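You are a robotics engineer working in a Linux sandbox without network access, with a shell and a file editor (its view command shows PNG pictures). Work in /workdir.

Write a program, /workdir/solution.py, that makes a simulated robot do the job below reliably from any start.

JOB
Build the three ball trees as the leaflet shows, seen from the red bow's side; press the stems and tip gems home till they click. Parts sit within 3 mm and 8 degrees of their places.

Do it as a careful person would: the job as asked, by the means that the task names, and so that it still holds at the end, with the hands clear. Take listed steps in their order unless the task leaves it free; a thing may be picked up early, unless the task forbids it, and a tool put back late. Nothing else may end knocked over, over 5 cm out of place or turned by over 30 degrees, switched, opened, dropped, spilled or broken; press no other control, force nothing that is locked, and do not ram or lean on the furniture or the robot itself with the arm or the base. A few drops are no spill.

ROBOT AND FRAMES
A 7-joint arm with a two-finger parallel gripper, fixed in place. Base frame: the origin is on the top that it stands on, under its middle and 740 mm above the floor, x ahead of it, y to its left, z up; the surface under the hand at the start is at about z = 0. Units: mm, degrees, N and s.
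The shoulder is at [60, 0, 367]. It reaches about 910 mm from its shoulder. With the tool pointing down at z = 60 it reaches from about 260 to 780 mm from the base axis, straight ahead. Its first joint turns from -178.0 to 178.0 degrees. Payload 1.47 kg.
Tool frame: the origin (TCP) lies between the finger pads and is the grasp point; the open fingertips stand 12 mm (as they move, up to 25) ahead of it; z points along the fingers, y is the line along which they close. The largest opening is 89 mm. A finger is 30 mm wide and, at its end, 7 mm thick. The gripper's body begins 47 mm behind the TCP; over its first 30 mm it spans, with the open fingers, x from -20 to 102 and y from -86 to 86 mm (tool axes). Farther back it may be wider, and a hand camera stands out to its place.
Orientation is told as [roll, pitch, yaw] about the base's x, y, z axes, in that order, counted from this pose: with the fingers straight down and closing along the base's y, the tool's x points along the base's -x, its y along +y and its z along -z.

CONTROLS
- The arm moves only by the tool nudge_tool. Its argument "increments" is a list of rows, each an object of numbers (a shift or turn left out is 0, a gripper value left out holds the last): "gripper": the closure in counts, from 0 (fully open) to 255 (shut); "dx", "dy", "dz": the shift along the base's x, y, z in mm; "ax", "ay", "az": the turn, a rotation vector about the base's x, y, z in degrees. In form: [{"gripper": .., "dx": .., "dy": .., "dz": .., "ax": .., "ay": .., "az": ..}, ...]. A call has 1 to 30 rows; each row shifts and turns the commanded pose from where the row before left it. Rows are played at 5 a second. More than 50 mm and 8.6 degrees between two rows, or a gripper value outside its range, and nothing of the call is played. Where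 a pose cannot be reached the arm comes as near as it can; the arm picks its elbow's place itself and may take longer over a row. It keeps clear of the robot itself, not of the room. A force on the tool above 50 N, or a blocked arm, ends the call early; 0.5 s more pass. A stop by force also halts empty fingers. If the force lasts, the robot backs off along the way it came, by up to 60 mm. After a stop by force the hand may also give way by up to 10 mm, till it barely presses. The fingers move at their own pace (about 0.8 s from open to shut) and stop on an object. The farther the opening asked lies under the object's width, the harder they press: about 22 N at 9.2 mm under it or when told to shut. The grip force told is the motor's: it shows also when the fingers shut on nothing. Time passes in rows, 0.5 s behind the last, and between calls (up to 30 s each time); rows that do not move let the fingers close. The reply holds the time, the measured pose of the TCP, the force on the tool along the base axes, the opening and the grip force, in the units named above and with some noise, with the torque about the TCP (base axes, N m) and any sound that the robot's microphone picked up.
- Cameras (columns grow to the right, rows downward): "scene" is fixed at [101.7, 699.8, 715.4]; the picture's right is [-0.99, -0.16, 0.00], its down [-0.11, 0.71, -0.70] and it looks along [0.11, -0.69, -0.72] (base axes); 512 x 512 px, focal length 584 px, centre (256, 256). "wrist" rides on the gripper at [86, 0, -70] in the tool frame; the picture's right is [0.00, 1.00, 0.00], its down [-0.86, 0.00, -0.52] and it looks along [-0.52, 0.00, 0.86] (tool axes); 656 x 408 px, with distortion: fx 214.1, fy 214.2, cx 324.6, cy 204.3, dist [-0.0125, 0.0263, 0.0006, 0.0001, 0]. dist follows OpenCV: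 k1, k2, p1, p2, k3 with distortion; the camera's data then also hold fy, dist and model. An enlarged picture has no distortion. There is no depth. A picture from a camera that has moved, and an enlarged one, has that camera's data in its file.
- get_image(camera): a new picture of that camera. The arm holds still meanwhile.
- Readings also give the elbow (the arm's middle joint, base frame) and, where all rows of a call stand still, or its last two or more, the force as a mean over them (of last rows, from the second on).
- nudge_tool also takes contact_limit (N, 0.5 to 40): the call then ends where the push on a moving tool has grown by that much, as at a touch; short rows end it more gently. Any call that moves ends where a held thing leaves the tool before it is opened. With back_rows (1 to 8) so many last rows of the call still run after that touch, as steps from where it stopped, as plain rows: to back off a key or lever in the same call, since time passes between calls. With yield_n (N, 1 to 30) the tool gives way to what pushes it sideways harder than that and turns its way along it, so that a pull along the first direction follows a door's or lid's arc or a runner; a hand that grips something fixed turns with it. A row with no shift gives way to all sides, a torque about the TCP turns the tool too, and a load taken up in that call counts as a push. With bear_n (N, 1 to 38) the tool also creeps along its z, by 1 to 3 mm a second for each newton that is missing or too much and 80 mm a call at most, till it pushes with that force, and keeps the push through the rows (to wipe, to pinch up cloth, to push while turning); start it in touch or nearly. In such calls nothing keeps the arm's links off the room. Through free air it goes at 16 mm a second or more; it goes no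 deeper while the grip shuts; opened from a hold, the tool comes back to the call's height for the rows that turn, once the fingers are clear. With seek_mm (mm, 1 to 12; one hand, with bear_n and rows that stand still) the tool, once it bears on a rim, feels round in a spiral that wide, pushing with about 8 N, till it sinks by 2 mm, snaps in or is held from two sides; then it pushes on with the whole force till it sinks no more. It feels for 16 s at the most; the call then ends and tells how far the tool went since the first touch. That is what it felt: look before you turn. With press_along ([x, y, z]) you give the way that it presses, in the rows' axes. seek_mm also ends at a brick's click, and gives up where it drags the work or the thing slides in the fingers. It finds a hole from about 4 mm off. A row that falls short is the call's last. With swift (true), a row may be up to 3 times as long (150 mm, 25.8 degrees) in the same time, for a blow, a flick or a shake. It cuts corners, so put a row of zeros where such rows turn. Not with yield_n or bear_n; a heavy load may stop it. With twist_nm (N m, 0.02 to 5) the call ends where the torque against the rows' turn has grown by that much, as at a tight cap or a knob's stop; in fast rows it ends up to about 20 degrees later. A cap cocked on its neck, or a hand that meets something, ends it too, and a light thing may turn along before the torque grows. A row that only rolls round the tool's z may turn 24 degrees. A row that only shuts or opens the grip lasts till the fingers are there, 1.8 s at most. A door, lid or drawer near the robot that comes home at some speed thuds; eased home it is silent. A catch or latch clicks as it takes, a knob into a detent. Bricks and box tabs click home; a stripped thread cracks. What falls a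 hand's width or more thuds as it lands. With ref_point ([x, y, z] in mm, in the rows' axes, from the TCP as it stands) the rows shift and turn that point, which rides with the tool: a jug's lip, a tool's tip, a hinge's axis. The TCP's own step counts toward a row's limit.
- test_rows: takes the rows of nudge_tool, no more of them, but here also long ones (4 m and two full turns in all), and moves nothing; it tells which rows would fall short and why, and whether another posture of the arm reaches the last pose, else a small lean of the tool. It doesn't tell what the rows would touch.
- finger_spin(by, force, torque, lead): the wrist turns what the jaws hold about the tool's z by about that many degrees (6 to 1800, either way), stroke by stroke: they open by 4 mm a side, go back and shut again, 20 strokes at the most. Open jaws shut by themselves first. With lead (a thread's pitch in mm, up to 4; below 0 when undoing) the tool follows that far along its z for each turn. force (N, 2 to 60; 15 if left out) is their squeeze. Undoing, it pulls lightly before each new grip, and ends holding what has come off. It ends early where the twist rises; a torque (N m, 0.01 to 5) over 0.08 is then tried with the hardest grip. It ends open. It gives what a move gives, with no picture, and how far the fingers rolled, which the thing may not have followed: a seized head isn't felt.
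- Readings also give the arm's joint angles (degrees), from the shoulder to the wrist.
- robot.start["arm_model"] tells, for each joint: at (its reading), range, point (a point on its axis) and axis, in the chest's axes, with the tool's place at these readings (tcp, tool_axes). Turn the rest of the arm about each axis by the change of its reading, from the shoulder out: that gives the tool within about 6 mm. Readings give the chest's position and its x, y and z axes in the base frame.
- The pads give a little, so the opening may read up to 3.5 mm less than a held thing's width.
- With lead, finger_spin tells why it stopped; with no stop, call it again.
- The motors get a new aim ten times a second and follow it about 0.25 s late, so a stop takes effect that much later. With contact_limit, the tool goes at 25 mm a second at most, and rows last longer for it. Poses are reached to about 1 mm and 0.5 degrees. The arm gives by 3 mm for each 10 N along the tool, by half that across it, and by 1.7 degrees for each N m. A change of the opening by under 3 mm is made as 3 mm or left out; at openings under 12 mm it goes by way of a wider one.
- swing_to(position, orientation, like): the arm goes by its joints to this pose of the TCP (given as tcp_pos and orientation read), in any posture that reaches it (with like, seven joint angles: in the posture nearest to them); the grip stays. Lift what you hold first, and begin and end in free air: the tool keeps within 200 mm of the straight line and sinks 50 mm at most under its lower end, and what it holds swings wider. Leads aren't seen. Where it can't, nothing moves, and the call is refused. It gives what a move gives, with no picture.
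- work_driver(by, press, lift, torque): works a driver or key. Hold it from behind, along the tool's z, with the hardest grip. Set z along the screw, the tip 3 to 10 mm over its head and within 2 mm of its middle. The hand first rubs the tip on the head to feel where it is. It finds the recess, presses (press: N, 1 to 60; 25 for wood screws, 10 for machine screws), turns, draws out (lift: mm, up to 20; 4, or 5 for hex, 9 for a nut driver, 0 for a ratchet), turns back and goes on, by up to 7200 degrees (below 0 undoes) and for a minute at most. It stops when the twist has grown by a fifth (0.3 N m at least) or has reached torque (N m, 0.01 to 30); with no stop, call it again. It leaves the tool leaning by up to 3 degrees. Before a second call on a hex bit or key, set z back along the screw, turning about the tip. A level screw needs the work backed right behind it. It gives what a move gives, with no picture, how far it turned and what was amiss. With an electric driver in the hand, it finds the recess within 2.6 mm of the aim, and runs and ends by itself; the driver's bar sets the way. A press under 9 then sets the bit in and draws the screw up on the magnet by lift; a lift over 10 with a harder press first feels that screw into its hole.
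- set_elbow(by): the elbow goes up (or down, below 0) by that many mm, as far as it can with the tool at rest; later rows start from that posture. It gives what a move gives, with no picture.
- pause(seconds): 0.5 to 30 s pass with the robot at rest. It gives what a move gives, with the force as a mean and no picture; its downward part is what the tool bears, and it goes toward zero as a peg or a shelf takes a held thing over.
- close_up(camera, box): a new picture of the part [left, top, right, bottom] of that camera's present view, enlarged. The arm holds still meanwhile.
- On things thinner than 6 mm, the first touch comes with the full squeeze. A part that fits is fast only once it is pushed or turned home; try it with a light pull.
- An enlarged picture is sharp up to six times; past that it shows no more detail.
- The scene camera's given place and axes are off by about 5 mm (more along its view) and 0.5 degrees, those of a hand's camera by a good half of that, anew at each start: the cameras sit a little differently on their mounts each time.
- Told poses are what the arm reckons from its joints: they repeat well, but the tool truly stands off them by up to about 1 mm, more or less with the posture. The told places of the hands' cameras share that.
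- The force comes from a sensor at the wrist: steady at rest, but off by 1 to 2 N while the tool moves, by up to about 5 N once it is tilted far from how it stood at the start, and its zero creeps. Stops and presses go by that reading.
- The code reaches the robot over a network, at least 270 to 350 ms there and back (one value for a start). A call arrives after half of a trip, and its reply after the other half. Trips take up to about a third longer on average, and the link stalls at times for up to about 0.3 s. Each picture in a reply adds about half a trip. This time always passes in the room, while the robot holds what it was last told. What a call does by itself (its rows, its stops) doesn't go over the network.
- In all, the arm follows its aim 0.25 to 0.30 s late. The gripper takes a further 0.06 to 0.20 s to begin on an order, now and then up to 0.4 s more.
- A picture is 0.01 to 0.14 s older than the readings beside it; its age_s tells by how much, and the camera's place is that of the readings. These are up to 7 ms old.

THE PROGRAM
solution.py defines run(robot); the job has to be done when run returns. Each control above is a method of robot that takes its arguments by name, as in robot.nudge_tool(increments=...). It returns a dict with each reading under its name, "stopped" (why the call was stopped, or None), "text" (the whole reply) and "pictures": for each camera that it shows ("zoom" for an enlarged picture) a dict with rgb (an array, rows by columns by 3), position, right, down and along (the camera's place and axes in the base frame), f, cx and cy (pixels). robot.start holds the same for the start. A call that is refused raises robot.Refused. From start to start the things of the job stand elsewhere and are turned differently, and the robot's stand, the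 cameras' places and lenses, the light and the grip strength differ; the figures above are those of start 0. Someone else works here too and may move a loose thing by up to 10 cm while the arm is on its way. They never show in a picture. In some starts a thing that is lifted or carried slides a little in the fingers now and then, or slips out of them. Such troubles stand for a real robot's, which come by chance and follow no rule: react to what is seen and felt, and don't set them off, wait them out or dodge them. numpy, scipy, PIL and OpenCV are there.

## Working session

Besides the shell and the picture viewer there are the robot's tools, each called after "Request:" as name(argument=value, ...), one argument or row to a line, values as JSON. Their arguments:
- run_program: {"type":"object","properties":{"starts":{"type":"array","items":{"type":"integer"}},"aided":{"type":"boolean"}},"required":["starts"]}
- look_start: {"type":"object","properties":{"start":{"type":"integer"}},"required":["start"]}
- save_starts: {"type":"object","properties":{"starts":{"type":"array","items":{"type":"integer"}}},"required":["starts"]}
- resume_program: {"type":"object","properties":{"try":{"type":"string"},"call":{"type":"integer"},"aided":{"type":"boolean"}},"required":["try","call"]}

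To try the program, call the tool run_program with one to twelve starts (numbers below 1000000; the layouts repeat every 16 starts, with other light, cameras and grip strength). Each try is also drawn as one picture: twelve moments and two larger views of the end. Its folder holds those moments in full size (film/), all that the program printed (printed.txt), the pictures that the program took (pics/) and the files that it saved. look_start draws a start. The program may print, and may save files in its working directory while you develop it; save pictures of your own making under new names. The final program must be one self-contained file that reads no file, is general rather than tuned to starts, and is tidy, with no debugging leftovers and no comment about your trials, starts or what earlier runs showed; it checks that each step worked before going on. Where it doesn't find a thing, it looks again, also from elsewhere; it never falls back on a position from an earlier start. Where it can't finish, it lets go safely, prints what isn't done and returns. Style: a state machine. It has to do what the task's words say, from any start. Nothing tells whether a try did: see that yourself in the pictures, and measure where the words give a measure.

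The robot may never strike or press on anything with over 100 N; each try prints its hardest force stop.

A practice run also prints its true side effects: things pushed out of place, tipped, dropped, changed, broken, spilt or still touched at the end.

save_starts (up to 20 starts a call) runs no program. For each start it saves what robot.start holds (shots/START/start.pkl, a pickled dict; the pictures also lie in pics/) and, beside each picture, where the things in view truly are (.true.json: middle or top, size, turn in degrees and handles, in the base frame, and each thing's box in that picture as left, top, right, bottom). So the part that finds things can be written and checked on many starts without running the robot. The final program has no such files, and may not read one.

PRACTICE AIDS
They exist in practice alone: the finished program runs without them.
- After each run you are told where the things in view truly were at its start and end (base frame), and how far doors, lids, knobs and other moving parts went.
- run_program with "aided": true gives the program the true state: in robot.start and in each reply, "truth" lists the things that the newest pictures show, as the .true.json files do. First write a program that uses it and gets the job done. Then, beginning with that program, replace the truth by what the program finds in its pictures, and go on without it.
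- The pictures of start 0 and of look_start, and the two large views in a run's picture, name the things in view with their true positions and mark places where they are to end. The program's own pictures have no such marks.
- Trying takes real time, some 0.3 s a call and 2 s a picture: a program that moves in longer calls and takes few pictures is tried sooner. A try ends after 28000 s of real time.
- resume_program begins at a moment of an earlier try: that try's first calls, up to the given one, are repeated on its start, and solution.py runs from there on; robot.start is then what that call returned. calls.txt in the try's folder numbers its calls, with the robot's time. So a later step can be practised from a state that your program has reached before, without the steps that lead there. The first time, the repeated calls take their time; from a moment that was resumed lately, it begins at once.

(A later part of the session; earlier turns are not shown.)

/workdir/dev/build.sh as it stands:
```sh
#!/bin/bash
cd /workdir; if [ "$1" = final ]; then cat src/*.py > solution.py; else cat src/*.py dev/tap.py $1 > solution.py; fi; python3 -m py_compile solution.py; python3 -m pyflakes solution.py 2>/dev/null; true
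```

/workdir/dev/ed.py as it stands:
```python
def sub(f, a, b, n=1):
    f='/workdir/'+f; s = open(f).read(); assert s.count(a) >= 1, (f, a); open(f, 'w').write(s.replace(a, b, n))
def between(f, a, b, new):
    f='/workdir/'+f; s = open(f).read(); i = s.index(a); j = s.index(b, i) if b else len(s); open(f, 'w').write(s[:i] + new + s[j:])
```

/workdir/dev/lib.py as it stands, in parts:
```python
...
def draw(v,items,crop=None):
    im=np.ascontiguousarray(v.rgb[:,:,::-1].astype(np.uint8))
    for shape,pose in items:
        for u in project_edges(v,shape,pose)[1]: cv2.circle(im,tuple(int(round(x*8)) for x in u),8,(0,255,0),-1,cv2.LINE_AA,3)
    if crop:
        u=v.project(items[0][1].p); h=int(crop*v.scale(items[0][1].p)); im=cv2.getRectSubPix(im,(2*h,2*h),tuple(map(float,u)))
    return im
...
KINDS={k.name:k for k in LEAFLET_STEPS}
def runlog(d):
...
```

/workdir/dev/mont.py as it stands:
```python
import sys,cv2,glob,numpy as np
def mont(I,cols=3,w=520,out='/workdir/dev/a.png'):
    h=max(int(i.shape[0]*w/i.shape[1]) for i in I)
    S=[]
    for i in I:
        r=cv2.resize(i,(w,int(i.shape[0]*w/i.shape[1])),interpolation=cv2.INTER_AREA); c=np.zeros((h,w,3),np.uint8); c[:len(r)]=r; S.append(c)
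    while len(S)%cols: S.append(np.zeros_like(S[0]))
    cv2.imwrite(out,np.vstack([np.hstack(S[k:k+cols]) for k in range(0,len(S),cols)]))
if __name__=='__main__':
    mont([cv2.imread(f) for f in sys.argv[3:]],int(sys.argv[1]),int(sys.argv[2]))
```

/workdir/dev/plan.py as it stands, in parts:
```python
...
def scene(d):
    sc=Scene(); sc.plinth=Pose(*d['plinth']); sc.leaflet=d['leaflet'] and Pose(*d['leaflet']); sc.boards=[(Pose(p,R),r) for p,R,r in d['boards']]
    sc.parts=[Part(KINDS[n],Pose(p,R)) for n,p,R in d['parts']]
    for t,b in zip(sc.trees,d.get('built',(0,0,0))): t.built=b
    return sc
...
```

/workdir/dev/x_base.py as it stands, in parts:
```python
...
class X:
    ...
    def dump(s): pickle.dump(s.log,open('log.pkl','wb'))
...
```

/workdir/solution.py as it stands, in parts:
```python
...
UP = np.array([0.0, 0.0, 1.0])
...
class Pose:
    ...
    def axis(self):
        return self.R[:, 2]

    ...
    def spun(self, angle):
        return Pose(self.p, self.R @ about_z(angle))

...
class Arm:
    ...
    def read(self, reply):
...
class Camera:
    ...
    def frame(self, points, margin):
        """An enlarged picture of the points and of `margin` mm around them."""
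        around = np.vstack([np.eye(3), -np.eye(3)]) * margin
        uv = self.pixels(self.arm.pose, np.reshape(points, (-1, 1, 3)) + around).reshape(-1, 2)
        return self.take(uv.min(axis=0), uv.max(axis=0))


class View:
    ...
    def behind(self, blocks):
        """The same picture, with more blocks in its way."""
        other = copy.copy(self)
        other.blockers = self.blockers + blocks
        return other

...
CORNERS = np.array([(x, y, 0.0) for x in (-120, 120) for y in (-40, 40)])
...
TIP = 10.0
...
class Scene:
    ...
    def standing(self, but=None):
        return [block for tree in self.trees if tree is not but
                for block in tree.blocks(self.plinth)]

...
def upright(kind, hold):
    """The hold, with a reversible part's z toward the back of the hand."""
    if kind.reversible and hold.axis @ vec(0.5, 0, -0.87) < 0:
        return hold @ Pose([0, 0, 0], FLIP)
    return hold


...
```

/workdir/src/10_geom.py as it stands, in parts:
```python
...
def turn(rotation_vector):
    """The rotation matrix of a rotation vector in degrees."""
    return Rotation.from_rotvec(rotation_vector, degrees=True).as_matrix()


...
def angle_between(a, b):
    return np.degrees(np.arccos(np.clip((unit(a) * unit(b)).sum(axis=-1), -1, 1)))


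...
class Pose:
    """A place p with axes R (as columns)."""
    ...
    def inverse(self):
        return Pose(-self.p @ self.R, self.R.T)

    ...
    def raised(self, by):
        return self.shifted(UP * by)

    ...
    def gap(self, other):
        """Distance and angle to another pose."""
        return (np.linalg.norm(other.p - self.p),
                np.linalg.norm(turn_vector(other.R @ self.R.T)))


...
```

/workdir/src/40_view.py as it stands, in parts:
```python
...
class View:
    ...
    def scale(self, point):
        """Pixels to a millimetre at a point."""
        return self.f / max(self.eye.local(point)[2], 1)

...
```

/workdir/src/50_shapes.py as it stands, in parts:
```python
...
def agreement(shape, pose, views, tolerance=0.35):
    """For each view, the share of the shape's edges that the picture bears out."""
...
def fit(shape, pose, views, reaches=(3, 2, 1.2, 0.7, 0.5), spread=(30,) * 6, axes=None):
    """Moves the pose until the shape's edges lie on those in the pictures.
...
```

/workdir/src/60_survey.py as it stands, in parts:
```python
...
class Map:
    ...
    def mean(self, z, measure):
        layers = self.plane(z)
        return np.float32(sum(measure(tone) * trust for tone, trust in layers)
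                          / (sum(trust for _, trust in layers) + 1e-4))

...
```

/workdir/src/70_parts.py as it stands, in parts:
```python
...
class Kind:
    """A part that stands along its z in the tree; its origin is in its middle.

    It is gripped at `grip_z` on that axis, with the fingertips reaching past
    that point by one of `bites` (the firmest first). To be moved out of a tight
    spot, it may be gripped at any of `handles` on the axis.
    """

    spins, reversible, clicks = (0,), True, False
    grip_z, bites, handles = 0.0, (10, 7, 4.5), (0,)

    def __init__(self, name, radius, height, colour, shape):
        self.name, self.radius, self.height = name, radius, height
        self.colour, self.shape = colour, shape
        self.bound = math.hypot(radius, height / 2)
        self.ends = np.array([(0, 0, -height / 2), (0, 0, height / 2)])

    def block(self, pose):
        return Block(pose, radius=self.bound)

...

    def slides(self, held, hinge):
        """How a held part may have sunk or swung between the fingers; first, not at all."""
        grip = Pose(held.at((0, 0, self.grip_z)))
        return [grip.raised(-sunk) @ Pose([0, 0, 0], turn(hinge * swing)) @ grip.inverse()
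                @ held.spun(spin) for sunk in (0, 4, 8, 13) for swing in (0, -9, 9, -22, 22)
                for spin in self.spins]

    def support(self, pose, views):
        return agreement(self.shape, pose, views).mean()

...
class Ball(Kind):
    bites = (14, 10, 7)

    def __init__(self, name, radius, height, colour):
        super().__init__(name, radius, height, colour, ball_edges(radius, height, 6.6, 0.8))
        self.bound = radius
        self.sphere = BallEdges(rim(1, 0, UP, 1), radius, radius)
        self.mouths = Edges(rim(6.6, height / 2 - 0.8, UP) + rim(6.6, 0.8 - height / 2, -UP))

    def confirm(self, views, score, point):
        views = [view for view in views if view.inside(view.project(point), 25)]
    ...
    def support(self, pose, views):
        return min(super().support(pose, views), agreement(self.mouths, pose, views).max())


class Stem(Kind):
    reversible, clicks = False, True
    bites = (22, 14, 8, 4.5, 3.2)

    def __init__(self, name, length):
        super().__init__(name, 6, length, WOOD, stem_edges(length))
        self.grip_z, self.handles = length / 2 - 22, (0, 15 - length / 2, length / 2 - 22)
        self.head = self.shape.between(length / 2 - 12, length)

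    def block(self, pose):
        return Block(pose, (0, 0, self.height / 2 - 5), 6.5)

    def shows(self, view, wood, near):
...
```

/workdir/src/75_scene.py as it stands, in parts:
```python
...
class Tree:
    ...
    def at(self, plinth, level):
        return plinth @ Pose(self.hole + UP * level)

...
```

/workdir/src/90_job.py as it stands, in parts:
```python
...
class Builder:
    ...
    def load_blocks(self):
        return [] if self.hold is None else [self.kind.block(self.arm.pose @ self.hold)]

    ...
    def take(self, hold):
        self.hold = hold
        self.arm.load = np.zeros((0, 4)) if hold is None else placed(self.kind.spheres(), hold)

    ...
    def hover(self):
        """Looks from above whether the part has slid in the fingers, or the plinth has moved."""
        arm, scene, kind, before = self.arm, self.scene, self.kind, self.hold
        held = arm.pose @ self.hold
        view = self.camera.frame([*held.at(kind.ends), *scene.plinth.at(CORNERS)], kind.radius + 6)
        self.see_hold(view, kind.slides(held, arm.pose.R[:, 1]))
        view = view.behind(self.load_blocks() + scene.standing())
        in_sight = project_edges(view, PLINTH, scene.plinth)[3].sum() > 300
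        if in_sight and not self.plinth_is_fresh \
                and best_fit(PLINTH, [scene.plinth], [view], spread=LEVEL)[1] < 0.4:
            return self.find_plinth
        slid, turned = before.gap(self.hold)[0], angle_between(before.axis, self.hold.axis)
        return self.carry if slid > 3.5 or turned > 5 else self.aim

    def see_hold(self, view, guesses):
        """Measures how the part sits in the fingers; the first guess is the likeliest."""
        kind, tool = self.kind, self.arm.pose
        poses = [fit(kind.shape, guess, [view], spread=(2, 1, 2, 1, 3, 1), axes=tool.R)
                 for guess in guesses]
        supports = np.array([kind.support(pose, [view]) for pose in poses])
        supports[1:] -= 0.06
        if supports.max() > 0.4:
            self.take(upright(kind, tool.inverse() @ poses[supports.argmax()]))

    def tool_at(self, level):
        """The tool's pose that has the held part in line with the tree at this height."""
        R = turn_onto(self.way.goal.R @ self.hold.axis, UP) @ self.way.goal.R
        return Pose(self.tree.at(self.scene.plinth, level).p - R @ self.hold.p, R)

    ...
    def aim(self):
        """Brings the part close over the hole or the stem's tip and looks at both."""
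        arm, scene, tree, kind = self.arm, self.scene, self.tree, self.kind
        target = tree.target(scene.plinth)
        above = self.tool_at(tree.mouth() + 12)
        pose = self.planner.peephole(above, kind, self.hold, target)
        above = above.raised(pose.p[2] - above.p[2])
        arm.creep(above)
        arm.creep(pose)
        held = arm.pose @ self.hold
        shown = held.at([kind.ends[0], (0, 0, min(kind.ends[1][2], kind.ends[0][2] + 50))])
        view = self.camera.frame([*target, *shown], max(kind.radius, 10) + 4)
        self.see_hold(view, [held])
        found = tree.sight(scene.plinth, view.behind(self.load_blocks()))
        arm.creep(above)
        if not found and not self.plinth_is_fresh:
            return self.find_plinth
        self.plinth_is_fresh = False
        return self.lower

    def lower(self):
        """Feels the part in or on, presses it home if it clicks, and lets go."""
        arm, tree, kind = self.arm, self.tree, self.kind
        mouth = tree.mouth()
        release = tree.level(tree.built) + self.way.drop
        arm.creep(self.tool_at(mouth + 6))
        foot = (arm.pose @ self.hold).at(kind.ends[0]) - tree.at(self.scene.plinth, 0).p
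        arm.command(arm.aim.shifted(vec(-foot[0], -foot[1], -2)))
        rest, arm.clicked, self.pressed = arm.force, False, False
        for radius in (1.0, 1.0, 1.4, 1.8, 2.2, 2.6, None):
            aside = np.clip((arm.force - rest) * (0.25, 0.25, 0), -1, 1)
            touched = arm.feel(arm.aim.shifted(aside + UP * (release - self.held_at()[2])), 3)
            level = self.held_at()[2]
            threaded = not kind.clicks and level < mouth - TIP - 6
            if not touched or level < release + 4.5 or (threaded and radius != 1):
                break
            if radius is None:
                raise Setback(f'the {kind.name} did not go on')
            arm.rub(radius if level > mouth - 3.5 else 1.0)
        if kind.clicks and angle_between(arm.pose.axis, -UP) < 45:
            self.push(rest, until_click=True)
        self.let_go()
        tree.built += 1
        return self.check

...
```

```bash
cd /workdir && cat dev/tap.py dev/show.py dev/lib.py && grep -v '^    [\[l]' runs/021_start12/full.txt | head -90 | cut -c1-220
```

```text
# ---- dev only
import pickle, time, sys, traceback
np.set_printoptions(precision=2, suppress=True, linewidth=200, legacy='1.25')
INJECT = {}
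_log, _B = [], []
def _callers(n=5):
    f, names = sys._getframe(2), []
    while f and len(names) < n: names.append(f.f_code.co_name); f = f.f_back
    return [x for x in names if not x.startswith(('_', '<'))]
def _wrap(owner, name, after):
    fn = owner[name] if isinstance(owner, dict) else getattr(owner, name)
    def _w(*a, **k):
        r = fn(*a, **k); after(r, *a, **k); return r
    _w.__name__ = name
    if isinstance(owner, dict): owner[name] = _w
    else: setattr(owner, name, _w)
def _keep(v, self, low, high):
    tag = next((n for n in _callers(9) if n not in ('frame', 'look', 'looks', 'sweep')), '?'); b = _B[0]
    _log.append((tag, v.told.p, v.told.R, v.f, v.centre, None, cv2.imencode('.png', v.rgb.astype(np.uint8))[1], dict(
        tool=(self.arm.pose.p, self.arm.pose.R), opening=self.arm.opening, corr=(self.correction.p, self.correction.R),
        kind=b.kind and b.kind.name, part=b.part and (b.part.pose.p, b.part.pose.R), hold=b.hold and (b.hold.p, b.hold.R),
        plinth=b.scene.plinth and (b.scene.plinth.p, b.scene.plinth.R), tree=b.tree and (b.tree.name, b.tree.built, b.tree.hole), wood=b.scene.wood,
        built=[t.built for t in b.scene.trees])))
    print(f'    [{len(_log) - 1} {tag}]')
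_wrap(Camera, 'take', _keep)
def _hear(_, self, r):
    self.clock = r['clock']
    if r.get('heard') and r['heard'] != 'snap': print('HEARD', r['heard'])
    if r['stopped'] and 'as much as was asked' not in r['stopped']: print('STOP', r['stopped'], r['tcp_pos'], r['opening'])
_wrap(Arm, 'read', _hear)
def _nudged(_, self, steps, **o):
    c = _callers(9); b = _B[0]
    if 'lower' in c or 'press' in c:
        print('    low', [x for x in c if x in ('rub', 'feel', 'push')], b.hold and round(b.tree.mouth() - b.held_at()[2], 1), self.force, bool(self.stopped), self.clicked)
_wrap(Arm, 'nudge', _nudged)
_wrap(globals(), 'best_fit', lambda r, shape, g, *a, **k: print('  fit', _callers()[0], r[0].p - g[0].p, round(r[1], 2)))
_wrap(Kind, 'locate', lambda r, *a: print('  located', r[0].p, angle_between(r[0].axis, UP).round(), round(r[1], 2), round(r[2], 2)))
_wrap(Planner, 'pick', lambda r, *a: print('  plan', r and (round(r[0].cost, 1), r[1].p, round(math.degrees(math.atan2(r[1].axis[0], -r[1].axis[2]))), 'slant', round(angle_between(r[0].goal.axis, -UP)), r[2])))
_wrap(Scene, 'take_stock', lambda r, s, k, c: print('  stock', k.name, [p.pose.p.round() for p in s.parts if p.kind is k]))
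_wrap(Scene, 'spot_stem', lambda r, s, k, *a: print('  stock', k.name, [(p.pose.p.round(), round(p.likelihood, 2)) for p in s.parts if p.kind is k]))
_wrap(Scene, 'put_plinth', lambda r, s, p: print('  plinth', p.p, round(heading(p.R[:, 0]), 1), _B[0].camera.correction.p))
_wrap(Tree, 'sight', lambda r, t, *a: print('  sight', r, t.hole))
_wrap(Builder, 'go_above', lambda r, b, *a: print('  way', r, b.way and (round(b.way.cost, 1), b.way.drop)))
_see = Builder.see_hold
def _see_hold(self, view, guesses):
    h = self.hold; _see(self, view, guesses)
    print('  hold', self.hold.p - h.p, turn_vector(self.hold.R @ h.R.T), round(self.kind.support(self.arm.pose @ self.hold, [view]), 2), self.arm.opening)
Builder.see_hold = _see_hold
def _dump(b):
    P = lambda x: x and (x.p, x.R); s = b.scene
    return dict(plinth=P(s.plinth), leaflet=P(s.leaflet), boards=[(x.p, x.R, r) for x, r in s.boards], parts=[(p.kind.name, p.pose.p, p.pose.R) for p in s.parts],
                built=[t.built for t in s.trees], q=b.arm.q, pose=P(b.arm.pose), hold=P(b.hold), opening=b.arm.opening, tree=b.tree and b.tree.name, pics=len(_log))
_states = []
def _state(name):
    fn = getattr(Builder, name)
    def _w(self):
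        if name == 'choose' and self.scene.next_step(): t, k = self.scene.next_step(); print('---', k.name, t.name, round(self.arm.clock))
        if name in ('recover', 'lose', 'search', 'find_plinth', 'set_aside', 'give_up', 'press'): print('>', name, len(_log))
        _states.append((name, _dump(self)))
        key = (name, self.kind and self.kind.name)
        if INJECT.get(key): INJECT[key].pop(0)(self)
        try: return fn(self)
        except Setback: raise
        except Exception: print('BUG', traceback.format_exc()[-700:]); raise
    _w.__name__ = name; setattr(Builder, name, _w)
for _n in 'survey calibrate take_stock choose inspect prepare pick carry hover aim lower check press recover lose search find_plinth set_aside give_up review finish'.split(): _state(_n)
def run(robot):
    t0, out = time.time(), sys.stdout; sys.stdout = open('full.txt', 'w', 1); _B.append(Builder(robot))
    try: _B[0].run()
    finally:
        sys.stdout.close(); sys.stdout = out; pickle.dump(_log, open('log.pkl', 'wb')); pickle.dump(_states, open('states.pkl', 'wb'))
        L = [l[:150] for l in open('full.txt') if not l.startswith((' ', '---')) and not l.endswith('tree: done\n')]
        print(''.join(L[:14]), [t.built for t in _B[0].scene.trees], 'real', round(time.time() - t0), 'cpu', round(time.process_time()))
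from lib import *
import sys
V=runlog(sys.argv[1]); ims=[]
for a in sys.argv[4:]:
    for i,v in enumerate(V):
        if a==str(i) or a==v.tag:
            im=draw(v,[(v.kind.shape,v.tool@v.hold)]) if v.hold else bgr(v); cv2.putText(im,f'{i} {v.tag}',(4,22),0,.8,(0,255,255),2); ims.append(im)
mont(ims,int(sys.argv[2]),int(sys.argv[3]))
import glob,pickle,json,time
exec(''.join(open(f).read() for f in sorted(glob.glob('/workdir/src/*.py'))))
np.set_printoptions(precision=2,suppress=True,linewidth=170)
def start(s): return pickle.load(open(f'/workdir/shots/{s}/start.pkl','rb'))
def truth(s):
    T={}
    for c in ('scene','wrist'):
        for t in json.load(open(f'/workdir/shots/{s}/pics/000_{c}.true.json'))['things']: T[(t['name'],tuple(t['centre']))]=t
    return list(T.values())
class FakeCam:
    def __init__(s): s.correction=Pose([0,0,0])
RUNS={int(f.split('start')[1].split('/')[0]):f for f in sorted(glob.glob('/workdir/runs/00[89]_start*/log.pkl'))}
def load(s,tags=None):
    cam=FakeCam(); out=[]
    for tag,p,R,f,c,bl,png,extra in pickle.load(open(RUNS[s],'rb')):
        if tags and tag not in tags: continue
        v=View(dict(position=p,right=R[:,0],down=R[:,1],along=R[:,2],f=f,cx=c[0],cy=c[1],rgb=cv2.imdecode(png,1)),cam,[]); v.tag=tag; v.extra=extra; out.append(v)
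    return cam,out
def draw(v,items,crop=None):
    im=np.ascontiguousarray(v.rgb[:,:,::-1].astype(np.uint8))
    for shape,pose in items:
        for u in project_edges(v,shape,pose)[1]: cv2.circle(im,tuple(int(round(x*8)) for x in u),8,(0,255,0),-1,cv2.LINE_AA,3)
    if crop:
        u=v.project(items[0][1].p); h=int(crop*v.scale(items[0][1].p)); im=cv2.getRectSubPix(im,(2*h,2*h),tuple(map(float,u)))
    return im
from mont import mont
def loadcal(s,tags=None):
    cam,V=load(s); P=[v for v in V if v.tag=='plinth']; t=P[0].extra
    G=Pose(np.r_[t['centre'][:2],FLOOR],about_z(t['yaw']))@Pose([0,3,0])
    Q=calibrate(cam,G,P)
    return cam,Q,[v for v in V if not tags or v.tag in tags]
def bgr(v): return np.ascontiguousarray(v.rgb[:,:,::-1].astype(np.uint8))
def crop(v,p,r,size=None):
    u=v.project(p); h=int(r*v.scale(p)); im=cv2.getRectSubPix(bgr(v),(2*h,2*h),tuple(map(float,u)))
    return im if size is None else cv2.resize(im,(size,size))
def mosaic(V,z,step=2.,centre=(330,0),half=(760,480)):
    F=Pose([*centre,z],about_z(90))
    x,y=(np.arange(-h,h+step/2,step) for h in half); g=F.at(np.stack(np.meshgrid(-x,y,[0.]),-1)[:,:,0])
    acc=np.zeros(g.shape[:2]+(3,),np.float32); best=np.zeros(g.shape[:2])
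    for v in V:
        uv=v.project(g); w=v.inside(uv)*unit(v.eye.p-g)[...,2]
        m=w>best; acc[m]=sample(v.rgb,uv)[m]; best[m]=w[m]
    return acc[:,:,::-1].astype(np.uint8)
KINDS={k.name:k for k in LEAFLET_STEPS}
def runlog(d):
    d=glob.glob(f'/workdir/runs/{d}*')[0] if not d.startswith('/') else d
    out=[]
    for tag,p,R,f,c,_,png,e in pickle.load(open(d+'/log.pkl','rb')):
        cam=FakeCam(); cam.correction=Pose(*e['corr']); tool=Pose(*e['tool'])
        v=View(dict(position=p,right=R[:,0],down=R[:,1],along=R[:,2],f=f,cx=c[0],cy=c[1],rgb=cv2.imdecode(png,1)),cam,finger_blocks(tool,e['opening']))
        v.tag,v.e,v.tool,v.kind,v.wood=tag,e,tool,KINDS.get(e['kind']),e['wood']
        for k in ('part','hold','plinth'): setattr(v,k,e[k] and Pose(*e[k]))
        out.append(v)
    return out
  plinth [316.05  78.87  43.31] -49.5 [-0.74  0.93 -0.68]
  stock trunk sleeve [array([261., 446.,  15.]), array([267., 386.,  15.]), array([ 99., 410.,  15.]), array([330., 821.,  15.])]
  stock silver ball [array([ 321., -377.,   34.])]
  stock spacer bead [array([ 384., -307.,   15.]), array([ 396., -385.,   15.])]
  stock white ball [array([ 313., -236.,   29.]), array([ 186., -486.,   21.])]
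  stock pink gem [array([168., 338.,  15.])]
  stock purple gem [array([402., 458.,  15.])]
  stock teal gem [array([372., 401.,  15.])]
--- short stem left 68
  plan (1.4, array([ 7.87,  0.  , 24.6 ]), -20, 'slant', 20, 28)
  fit pick [ 0.82 -0.12  0.01] 0.74
  way True (0.1, 0.0)
  hold [2.94 0.9  0.03] [ 0.47  7.77 -0.21] 0.66 12.0
  fit hover [-0.67  0.32 -0.  ] 0.92
  way True (0.0, 0.0)
  hold [-0.31  0.2  -0.22] [ 0.49  1.01 -0.27] 0.62 12.0
  fit hover [-0.83  0.21 -0.  ] 0.93
  hold [-0.7   0.29  0.28] [ 0.11 -0.49 -0.06] 0.59 12.0
  sight True [-81.17   0.51  -0.  ]
lower: the short stem did not go on
> recover 23
  way True (0.0, 0.0)
  hold [-3.42  0.18  1.52] [-0.61 -9.68  0.26] 0.64 11.6
  fit hover [-0.27 -0.32 -0.  ] 0.9
  way True (0.2, 0.0)
  hold [ 0.11 -0.3  -0.18] [-0.11  0.2   0.04] 0.64 11.6
  fit hover [-0.54  0.69 -0.  ] 0.92
  hold [-0.28  0.04  0.26] [ 0.02 -0.53 -0.01] 0.77 11.6
  sight True [-81.4    0.56   0.  ]
lower: the short stem did not go on
> recover 26
  way True (0.2, 0.0)
  hold [-0.56  0.27 -0.04] [-0.08 -1.28  0.02] 0.62 11.6
  fit hover [-0.98  0.11 -0.  ] 0.92
  hold [-0.1  -0.28  0.29] [ 0.04 -0.33 -0.02] 0.8 11.6
  sight True [-81.34  -0.07  -0.  ]
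lower: the short stem did not go on
> recover 28
> set_aside 28
  way True (0.0, 0.0)
--- short stem left 244
  fit guesses [ 12.53 -19.29   2.25] 0.74
  located [ 234.64 -399.56   54.91] 0.0 0.76 0.76
  plan (1.4, array([ 7.87, -0.  , 24.6 ]), -20, 'slant', 20, 28)
  fit pick [-0.23  0.34  0.01] 0.83
  way True (0.1, 0.0)
  hold [0.19 1.05 0.1 ] [-0.06 -1.59  0.03] 0.59 12.0
  fit hover [-2.01 -0.2  -0.  ] 0.91
  hold [-0.6   0.77  0.13] [ 0.52 -0.52 -0.17] 0.68 12.0
  sight True [-81.74  -2.52  -0.  ]
  fit bears [-0.82  0.12  0.3 ] 0.61
--- medium stem right 301
  plan (0.6, array([ 0.  ,  0.  , 37.99]), 0, 'slant', 1, 28)
  fit pick [-0.    0.34  0.01] 0.73
  way True (0.6, 0.0)
  hold [-5.38  0.61 -0.87] [ 0.22 -7.5   0.01] 0.57 12.0
  fit hover [-1.68 -0.45  0.  ] 0.86
  way True (0.5, 0.0)
  hold [ 4.59 -0.06  4.01] [ 0.03  9.7  -0.  ] 0.62 12.0
  fit hover [-0.68 -0.17 -0.  ] 0.43
  way True (0.4, 0.0)
  hold [-0.25  0.73 -0.63] [ 0.54  2.   -0.04] 0.51 12.0
  fit hover [-1.73 -0.38  0.  ] 0.82
  hold [-0.6   0.4  -0.76] [-0.75 -2.11  0.04] 0.85 12.0
  sight True [82.13 -0.97 -0.  ]
  fit bears [-0.41  0.18 -0.24] 0.64
--- tall stem middle 368
  plan (1.2, array([ 9.38, -0.  , 56.17]), -10, 'slant', 10, 28)
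  fit pick [ 1.44 -1.21 -0.  ] 0.52
  way True (0.4, 0.0)
  hold [0.16 0.46 0.13] [ 0.19  0.9  -0.04] 0.54 11.6
  fit hover [-2.21  0.02  0.  ] 0.93
  hold [-0.26  0.6   0.23] [-0.08  0.13  0.01] 0.85 11.6
  sight True [-0.23 -1.56 -0.  ]
  fit bears [ 0.18 -0.12  0.21] 0.69
--- trunk sleeve left 416
  located [262.48 444.76  21.76] 0.0 0.86 0.4
  plan (1.9, array([ 0. , -0. , 17.8]), -10, 'slant', 10, 40)
  fit pick [ 0.92  0.69 -0.  ] 0.92
pick: the fingers did not close on the trunk sleeve
> recover 47
--- trunk sleeve left 444
inspect: no trunk sleeve is to be made out where one was seen
> recover 49
> search 49
  stock trunk sleeve [array([330., 821.,  15.]), array([268., 385.,  15.]), array([328., 430.,  15.]), array([100., 409.,  15.])]
--- trunk sleeve left 461
  located [268.39 385.76  21.14] 0.0 0.9 0.43
  plan (1.9, array([ 0. , -0. , 17.8]), -10, 'slant', 10, 40)
  fit pick [0.97 0.54 0.05] 0.9
```

```bash
cd /workdir/dev && python show.py 021_start12 3 650 20 21 22 23 25 27 && python - <<'E'
from lib import *
V=runlog('021_start12')
for i,v in enumerate(V[:45]): print(i,v.tag,end='; ')
E
```

```text
0 survey; 1 survey; 2 survey; 3 survey; 4 survey; 5 survey; 6 survey; 7 survey; 8 survey; 9 survey; 10 survey; 11 calibrate; 12 calibrate; 13 calibrate; 14 calibrate; 15 calibrate; 16 calibrate; 17 look_at_rack; 18 look_at_rack; 19 pick; 20 hover; 21 hover; 22 aim; 23 hover; 24 hover; 25 aim; 26 hover; 27 aim; 28 inspect; 29 inspect; 30 pick; 31 hover; 32 aim; 33 check; 34 pick; 35 hover; 36 hover; 37 hover; 38 aim; 39 check; 40 pick; 41 hover; 42 aim; 43 check; 44 inspect; 
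```

View /workdir/dev/a.png

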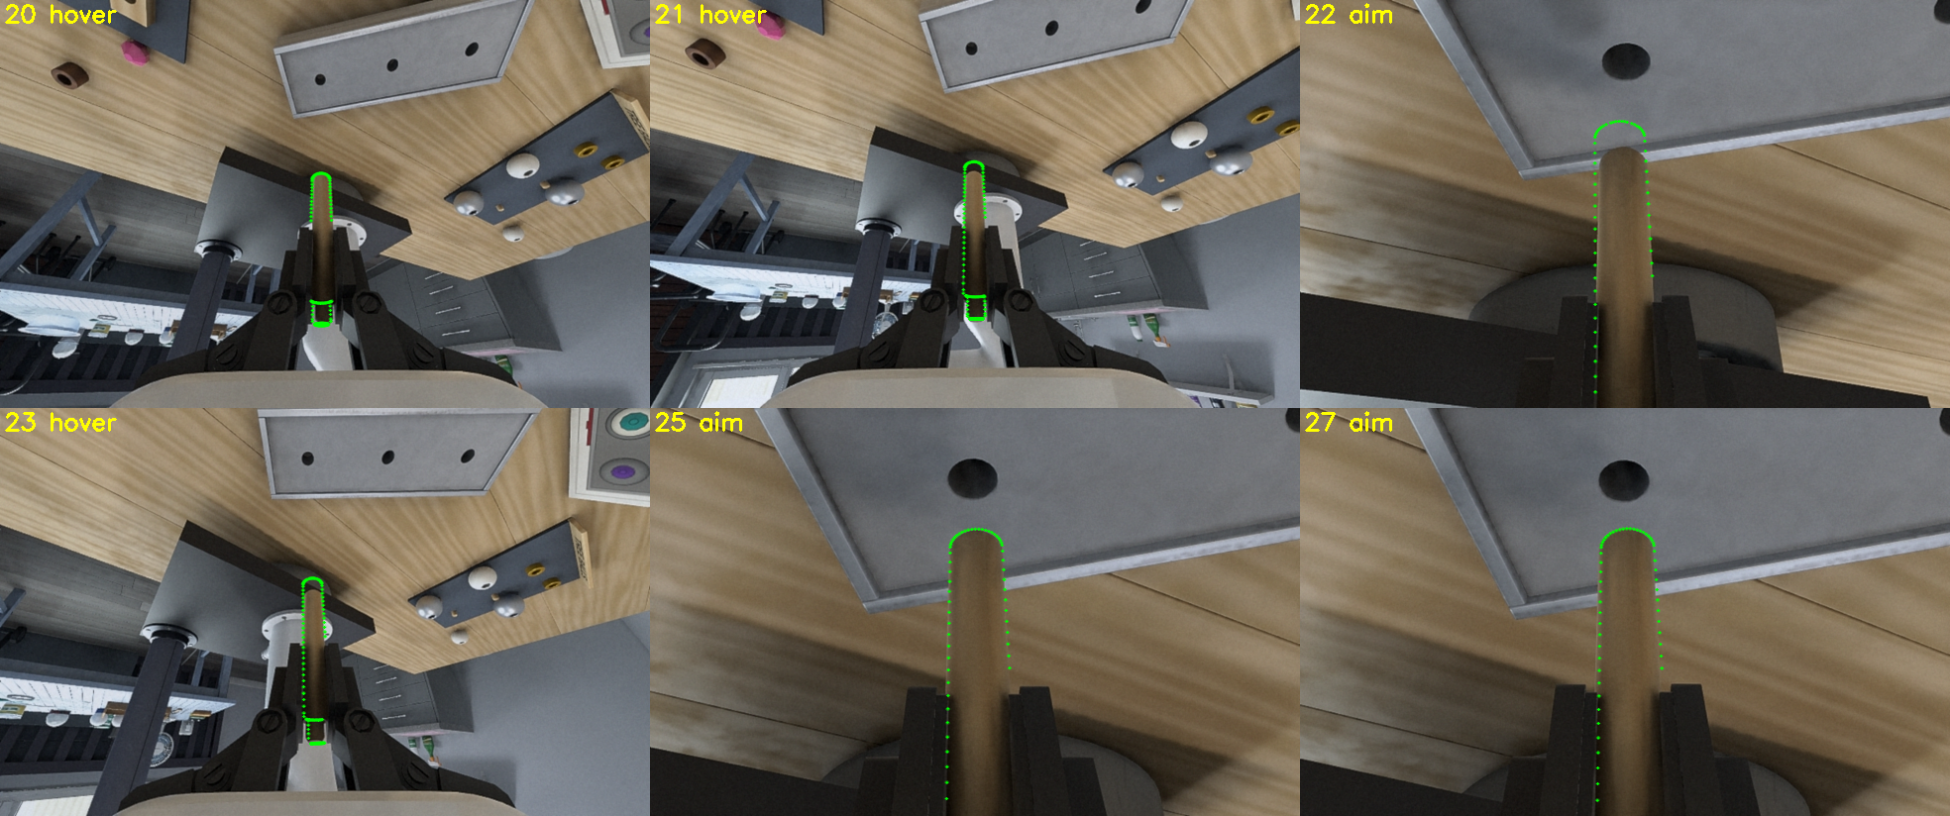

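```bash
cd /workdir && python - <<'E'
import glob,re,numpy as np
for f in sorted(glob.glob('runs/01[67]*/full.txt')+glob.glob('runs/021*/full.txt')):
    kind=None;tag=None
    for l in open(f):
        if l.startswith('---'): kind=l[4:].strip()
        m=re.match(r'    \[(\d+) (\w+)\]',l)
        if m: tag=m.groups()
        if l.startswith('  hold'):
            v=[float(x) for x in re.findall(r'-?\d+\.?\d*(?:e-?\d+)?',l)]
            if np.linalg.norm(v[:3])>1.8 or np.linalg.norm(v[3:6])>4 or v[6]<0.5: print(f[5:16],kind,tag,l.strip()[5:])
E
```

```text
016_start0/ trunk sleeve left 227 ('34', 'hover') [0.35 0.93 1.56] [ 0.04 -0.69  0.2 ] 0.88 23.6
016_start0/ trunk sleeve right 457 ('55', 'hover') [0.7  1.44 1.94] [-0.01 -0.41  0.02] 0.88 23.6
016_start0/ spacer bead right 673 ('79', 'hover') [ 1.45  0.37 -1.07] [ 0.04  0.53 -0.01] 0.89 23.6
016_start0/ purple gem right 876 ('103', 'hover') [1.16 1.42 1.25] [ 0.29 -0.45  0.17] 0.67 24.8
016_start1/ trunk sleeve left 226 ('34', 'hover') [-1.02 -1.43  0.45] [-0.08  3.13  0.01] 0.75 23.5
016_start1/ trunk sleeve middle 277 ('40', 'hover') [1.49 1.11 1.11] [ 0.05 -0.45  0.16] 0.9 23.5
016_start2/ trunk sleeve right 352 ('53', 'hover') [ 1.79  0.18 -0.77] [ 0.19  2.69 -0.08] 0.68 23.9
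016_start2/ silver ball middle 403 ('59', 'hover') [0. 0. 0.] [0. 0. 0.] 0.33 51.7
016_start2/ silver ball middle 403 ('60', 'aim') [0. 0. 0.] [0. 0. 0.] 0.43 51.7
016_start2/ silver ball right 474 ('65', 'hover') [0. 0. 0.] [0. 0. 0.] 0.35 50.7
016_start2/ white ball left 646 ('90', 'hover') [-1.63  0.69 -0.78] [ 0.19  0.01 -0.  ] 0.82 41.2
016_start2/ teal gem middle 852 ('114', 'hover') [ 0.67 -0.05  1.69] [-0.22  0.24  0.3 ] 0.7 24.3
017_start15 silver ball middle 418 ('58', 'hover') [-1.16 -0.19 -0.39] [ 0.    6.32 -0.  ] 0.72 51.7
017_start4/ silver ball middle 373 ('52', 'hover') [ 0.28  0.24 -0.52] [ 0.02  6.45 -0.01] 0.78 50.7
017_start4/ spacer bead right 532 ('71', 'hover') [-0.42  0.06 -1.77] [ 0.01 -0.07 -0.  ] 0.87 23.7
017_start4/ white ball left 590 ('77', 'hover') [0. 0. 0.] [0. 0. 0.] 0.11 40.8
017_start4/ white ball left 590 ('78', 'aim') [0. 0. 0.] [0. 0. 0.] 0.12 40.8
017_start5/ trunk sleeve right 323 ('46', 'hover') [1.78 1.16 0.98] [-0.03  0.03 -0.14] 0.95 23.5
017_start5/ silver ball middle 380 ('52', 'hover') [ 0.32  0.24 -0.45] [-0.07  8.67  0.02] 0.61 51.2
017_start5/ white ball left 577 ('77', 'hover') [0. 0. 0.] [0. 0. 0.] 0.0 41.2
017_start5/ white ball left 577 ('78', 'aim') [0. 0. 0.] [0. 0. 0.] 0.0 41.2
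017_start6/ silver ball middle 372 ('52', 'hover') [-1.1   0.98  0.94] [ 0.02  6.13 -0.01] 0.77 51.3
017_start6/ spacer bead right 532 ('71', 'hover') [-0.79  0.62  1.61] [-0.12 -0.63 -0.01] 0.82 23.5
017_start6/ teal gem middle 856 ('104', 'hover') [ 0.14 -0.02  2.  ] [ 0.22  0.04 -0.33] 0.64 24.8
021_start10 silver ball right 455 ('58', 'hover') [-1.69  0.9  -0.62] [ 0.06  0.1  -0.04] 0.51 50.4
021_start10 silver ball right 455 ('59', 'aim') [0. 0. 0.] [0. 0. 0.] 0.23 50.4
021_start12 short stem left 68 ('20', 'hover') [2.94 0.9  0.03] [ 0.47  7.77 -0.21] 0.66 12.0
021_start12 short stem left 68 ('23', 'hover') [-3.42  0.18  1.52] [-0.61 -9.68  0.26] 0.64 11.6
021_start12 medium stem right 301 ('35', 'hover') [-5.38  0.61 -0.87] [ 0.22 -7.5   0.01] 0.57 12.0
021_start12 medium stem right 301 ('36', 'hover') [ 4.59 -0.06  4.01] [ 0.03  9.7  -0.  ] 0.62 12.0
021_start12 silver ball middle 637 ('78', 'hover') [-0.5   0.89  0.16] [-0.05  6.51  0.02] 0.79 51.7
021_start12 spacer bead right 841 ('110', 'hover') [-0.92  1.57 -0.06] [-0.11 -0.11  0.01] 0.85 23.6
021_start12 white ball middle 954 ('122', 'hover') [-2.03  1.89  0.96] [-0.16  2.09  0.03] 0.89 41.2
021_start13 silver ball middle 393 ('52', 'hover') [-0.16 -0.35  0.19] [-0.02  6.56  0.01] 0.71 51.6
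021_start13 spacer bead middle 500 ('65', 'hover') [ 0.27 -0.03  3.32] [ 0.    9.64 -0.  ] 0.68 23.6
021_start14 trunk sleeve left 216 ('34', 'hover') [-1.35 -1.41  0.59] [0.01 0.97 0.01] 0.75 23.5
021_start14 trunk sleeve middle 270 ('40', 'hover') [1.08 0.28 1.49] [-0.01 -1.1  -0.08] 0.79 23.5
021_start8/ silver ball middle 393 ('52', 'hover') [0.54 0.43 0.09] [-0.03  9.11  0.01] 0.72 51.2
021_start8/ silver ball middle 393 ('53', 'hover') [-0.25 -0.25 -0.33] [-0.   -9.72 -0.  ] 0.73 51.2
021_start8/ silver ball middle 393 ('54', 'hover') [0.04 0.21 0.01] [-0.05  8.24  0.02] 0.72 51.2
021_start8/ silver ball right 461 ('61', 'hover') [0.75 0.36 1.  ] [ 0.01  8.55 -0.  ] 0.5 51.5
021_start9/ pink gem left 747 ('102', 'hover') [ 1.62  0.49 -0.68] [ 0.43  1.42 -0.27] 0.71 25.2
```

```bash
cd /workdir/dev && cat > /tmp/h.py <<'E'
import sys; sys.path.insert(0,'/workdir/dev')
from lib import *
ims=[]
for r,idx in (('017_start15',(58,59,60)),('017_start5',(52,53,54)),('021_start13',(65,66,67)),('021_start8',(52,53,54))):
    V=runlog(r)
    for i in idx:
        v=V[i]; P=v.tool@v.hold
        im=draw(v,[(v.kind.shape,P)],crop=v.kind.bound+8); im=cv2.resize(im,(330,330),interpolation=cv2.INTER_CUBIC)
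        cv2.putText(im,f'{r[4:]} {i} {v.tag} {v.scale(P.p):.1f}',(4,22),0,.55,(0,255,255),2); ims.append(im)
mont(ims,6,330)
E
python /tmp/h.py
```

```text
(no output)
```

View /workdir/dev/a.png

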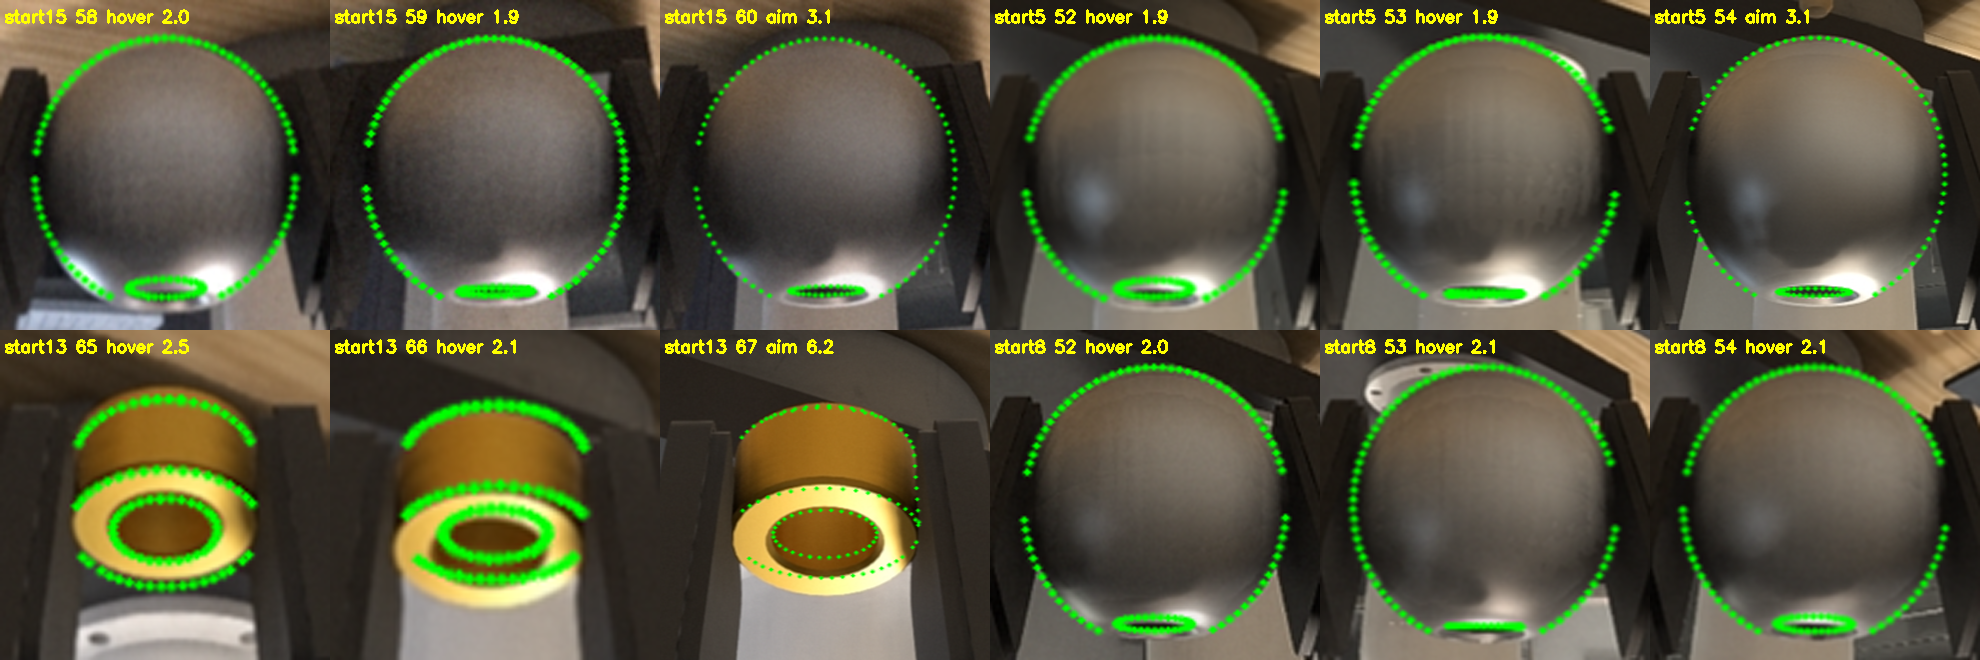

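```bash
cd /workdir/dev && nproc && cat ed.py && cat > hold_eval.py <<'E'
from lib import *
import sys, multiprocessing as mp
def cases(r):
    V=runlog(r); first=None
    for i,v in enumerate(V):
        if v.tag=='pick': first=None
        if v.tag in('hover','aim') and v.hold is not None:
            if first is None: first=v.hold
            yield i,v,first
def one(r):
    out=[]
    for i,v,first in cases(r):
        k=v.kind; held=v.tool@first; G=k.slides(held,v.tool.R[:,1])
        P=[fit(k.shape,g,[v],spread=(2,1,2,1,3,1),axes=v.tool.R) for g in G]
        S=np.array([agreement(k.shape,p,[v]).mean() for p in P])
        far=np.array([p.gap(P[0])[0]>1.5 or angle_between(p.axis,P[0].axis)>4 for p in P])
        near_best=S[~far].max()
        out.append((r,i,v.tag,k.name,round(v.scale(held.p),1),S[0],near_best,S[far].max()))
    return out
if __name__=='__main__':
    R=[d.split('/')[-1] for d in sorted(glob.glob('/workdir/runs/01[67]_*')+glob.glob('/workdir/runs/021_*'))]
    A=sum(mp.Pool(4).map(one,R),[]); pickle.dump(A,open('/tmp/A.pkl','wb'))
    for tag in('hover','aim'):
        for n in KINDS:
            a=np.array([x[4:] for x in A if x[2]==tag and x[3]==n])
            print(tag,n,len(a),'scale',np.median(a[:,0]),'null',np.percentile(a[:,1],(0,10,50)),'gain',np.sort(a[:,3]-a[:,1])[-3:])
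E
time OMP_NUM_THREADS=1 python hold_eval.py
```

```text
Shell command timed out.
Tool interaction exceeded 880.0 seconds.
```

```bash

```

```text
(no output)
```

```bash
pkill -f hold_eval; cd /workdir/dev && nproc && free -g | head -2 && cat ed.py && ls hold_eval.py
```

```text
2
               total        used        free      shared  buff/cache   available
Mem:               3           0           3           0           0           3
def sub(f, a, b, n=1):
    f='/workdir/'+f; s = open(f).read(); assert s.count(a) >= 1, (f, a); open(f, 'w').write(s.replace(a, b, n))
def between(f, a, b, new):
    f='/workdir/'+f; s = open(f).read(); i = s.index(a); j = s.index(b, i) if b else len(s); open(f, 'w').write(s[:i] + new + s[j:])
hold_eval.py
```

```bash
cd /workdir/dev && sed -i 's/A=sum(mp.Pool(4).map(one,R),\[\])/A=sum(map(one,R),[])/' hold_eval.py && time OMP_NUM_THREADS=1 timeout 560 python hold_eval.py
```

```text
hover short stem 19 scale 2.1 null [0.53 0.54 0.62] gain [0.03 0.07 0.13]
hover medium stem 16 scale 2.4 null [0.49 0.55 0.68] gain [-0.03  0.04  0.08]
hover tall stem 14 scale 1.8 null [0.53 0.55 0.68] gain [-0.05 -0.04  0.03]
hover trunk sleeve 45 scale 2.7 null [0.59 0.64 0.75] gain [-0.01  0.    0.02]
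hover silver ball 38 scale 2.0 null [0.57 0.63 0.72] gain [0.07 0.08 0.1 ]
hover spacer bead 29 scale 3.1 null [0.56 0.65 0.85] gain [0.03 0.11 0.15]
hover white ball 28 scale 2.2 null [0.56 0.72 0.81] gain [0.01 0.01 0.18]
hover pink gem 14 scale 3.3499999999999996 null [0.6  0.62 0.74] gain [-0.07 -0.06 -0.02]
hover purple gem 14 scale 3.15 null [0.59 0.61 0.72] gain [-0.04 -0.02 -0.01]
hover teal gem 14 scale 2.7 null [0.6  0.62 0.7 ] gain [-0.05 -0.05 -0.04]
aim short stem 17 scale 5.6 null [0.7  0.72 0.84] gain [0.04 0.08 0.1 ]
aim medium stem 14 scale 6.25 null [0.77 0.82 0.86] gain [-0.01  0.01  0.01]
aim tall stem 14 scale 6.9 null [0.78 0.8  0.84] gain [0.   0.   0.01]
aim trunk sleeve 42 scale 5.8 null [0.71 0.77 0.82] gain [-0.02 -0.01 -0.  ]
aim silver ball 28 scale 3.1 null [0.66 0.71 0.8 ] gain [0.05 0.06 0.14]
aim spacer bead 28 scale 6.8 null [0.64 0.72 0.9 ] gain [-0.    0.01  0.02]
aim white ball 28 scale 3.9 null [0.77 0.8  0.85] gain [0.02 0.04 0.14]
aim pink gem 14 scale 5.949999999999999 null [0.76 0.8  0.83] gain [-0.09 -0.09 -0.08]
aim purple gem 14 scale 6.1 null [0.78 0.8  0.82] gain [-0.08 -0.08 -0.07]
aim teal gem 14 scale 5.95 null [0.79 0.8  0.84] gain [-0.12 -0.1  -0.08]
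real	1m29.515s
user	1m25.190s
sys	0m4.139s
```

```bash
cd /workdir/dev && cat > hold_eval2.py <<'E'
from lib import *
import sys
rng=np.random.default_rng(0)
def see(k,v,held,pens):
    G=k.slides(held,v.tool.R[:,1]); n=len(k.spins)
    P=[fit(k.shape,g,[v],spread=(2,1,2,1,3,1),axes=v.tool.R) for g in G]
    S=np.array([agreement(k.shape,p,[v]).mean() for p in P])
    idx=np.arange(len(G))//n; sunk,sw=idx//5>0,idx%5>0
    return [P[(S-a*sunk-b*sw).argmax()] for a,b in pens]
pens=[(.06,.06),(.05,.1),(.05,.15),(.1,.15)]
E=collections.defaultdict(list)
for r in ('016_start0','017_start4','021_start7','021_start9','021_start13','021_start10'):
    V=runlog(r); first=None
    for i,v in enumerate(V):
        if v.tag=='pick': first=None
        if v.tag=='hover' and first is None: first=v.hold
        k=v.kind
        if v.tag==('hover' if isinstance(k,Stem) else 'aim'):
            T=fit(k.shape,v.tool@first,[v],spread=(2,1,2,1,3,1),axes=v.tool.R)
            for s,w in ((0,0),(3,0),(6,0),(10,0),(2,7),(5,-15)):
                g=Pose(T.at((0,0,k.grip_z))); prior=g.raised(s)@Pose([0,0,0],turn(v.tool.R[:,1]*w))@g.inverse()@T
                R=see(k,v,prior,pens)
                E[type(k).__name__,s,w].append([(np.linalg.norm((p.at(k.ends[0])-T.at(k.ends[0]))[:2])>2.0) or angle_between(p.axis,T.axis)>5 for p in R])
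for k in sorted(E): print(k,len(E[k]),np.sum(E[k],axis=0))
E
time OMP_NUM_THREADS=1 timeout 560 python hold_eval2.py
```

```text
('Ball', 0, 0) 24 [2 2 0 0]
('Ball', 2, 7) 24 [13 16 17 18]
('Ball', 3, 0) 24 [4 2 1 1]
('Ball', 5, -15) 24 [ 9 12 19 19]
('Ball', 6, 0) 24 [2 2 0 0]
('Ball', 10, 0) 24 [2 2 0 0]
('Gem', 0, 0) 18 [0 0 0 0]
('Gem', 2, 7) 18 [0 0 0 0]
('Gem', 3, 0) 18 [0 0 0 0]
('Gem', 5, -15) 18 [0 0 0 3]
('Gem', 6, 0) 18 [0 0 0 0]
('Gem', 10, 0) 18 [0 0 0 0]
('Ring', 0, 0) 30 [0 0 0 0]
('Ring', 2, 7) 30 [ 1  4 10 10]
('Ring', 3, 0) 30 [0 0 0 0]
('Ring', 5, -15) 30 [0 1 2 2]
('Ring', 6, 0) 30 [0 0 0 0]
('Ring', 10, 0) 30 [0 1 1 1]
('Stem', 0, 0) 18 [0 0 0 0]
('Stem', 2, 7) 18 [11 14 16 17]
('Stem', 3, 0) 18 [2 1 1 1]
('Stem', 5, -15) 18 [18 18 18 18]
('Stem', 6, 0) 18 [ 8  7  7 10]
('Stem', 10, 0) 18 [3 4 4 3]
real	1m34.357s
user	1m32.859s
sys	0m1.478s
```

```bash
cd /workdir/dev && python - <<'E'
from ed import *
J='src/90_job.py'
between(J,"        held = arm.pose @ self.hold\n        view = self.camera.frame([*held.at(kind.ends), *scene","        in_sight =",
'''        held = arm.pose @ self.hold
        self.see_hold(self.camera.frame(held.at(kind.ends), kind.radius + 14),
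                      kind.slides(held, arm.pose.R[:, 1]))
        view = self.camera.frame(scene.plinth.at(CORNERS), 15)
        view = view.behind(self.load_blocks() + scene.standing())
''')
between(J,"    def see_hold(self","    def tool_at",
'''    def see_hold(self, view, guesses):
        """Measures how the part sits in the fingers, from guesses with their handicaps."""
        kind, tool = self.kind, self.arm.pose
        poses = [fit(kind.shape, guess, [view], spread=(2, 1, 2, 1, 3, 1), axes=tool.R)
                 for guess, _ in guesses]
        supports = [agreement(kind.shape, pose, [view])[0] - handicap
                    for pose, (_, handicap) in zip(poses, guesses)]
        if max(supports) > 0.4:
            self.take(upright(kind, tool.inverse() @ poses[np.argmax(supports)]))

''')
sub(J,"self.see_hold(view, [held])","self.see_hold(view, [(held, 0)])")
sub(J,"""            threaded = not kind.clicks and level < mouth - TIP - 6
            if not touched or level < release + 4.5 or (threaded and radius != 1):
                break
""","""            down = not touched or level < release + 4.5
            if down or (level < mouth - kind.guided and radius != 1):
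                break
""")
sub(J,"if kind.clicks and angle_between(arm.pose.axis, -UP) < 45:","if down and kind.clicks and angle_between(arm.pose.axis, -UP) < 45:")
P='src/70_parts.py'
between(P,"    def slides(self","    def support(self",
'''    def slides(self, held, hinge):
        """How a held part may have sunk or swung between the fingers: (pose, handicap)."""
        grip = Pose(held.at((0, 0, self.grip_z)))
        return [(grip.raised(-sunk) @ Pose([0, 0, 0], turn(hinge * swing)) @ grip.inverse()
                 @ held.spun(spin), 0.05 * bool(sunk) + self.swing_handicap * bool(swing))
                for sunk in (0, 4, 8, 13) for swing in (0, -9, 9, -22, 22) for spin in self.spins]

''')
sub(P,"""    spot, it may be gripped at any of `handles` on the axis.
""","""    spot, it may be gripped at any of `handles` on the axis. Once it is `guided`
    mm in or on, it finds the rest of its way alone.
""")
sub(P,"""    grip_z, bites, handles = 0.0, (10, 7, 4.5), (0,)
""","""    grip_z, bites, handles = 0.0, (10, 7, 4.5), (0,)
    guided, swing_handicap = 16, 0.08
""")
sub(P,"""    bites = (14, 10, 7)
""","""    bites, swing_handicap = (14, 10, 7), 0.16
""")
sub(P,"""    bites = (22, 14, 8, 4.5, 3.2)
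""","""    bites = (22, 14, 8, 4.5, 3.2)
    guided, swing_handicap = 9, 0.15
""")
E
cd .. && dev/build.sh && python -c "import ast;ast.parse(open('solution.py').read())"
```

```text
(no output)
```

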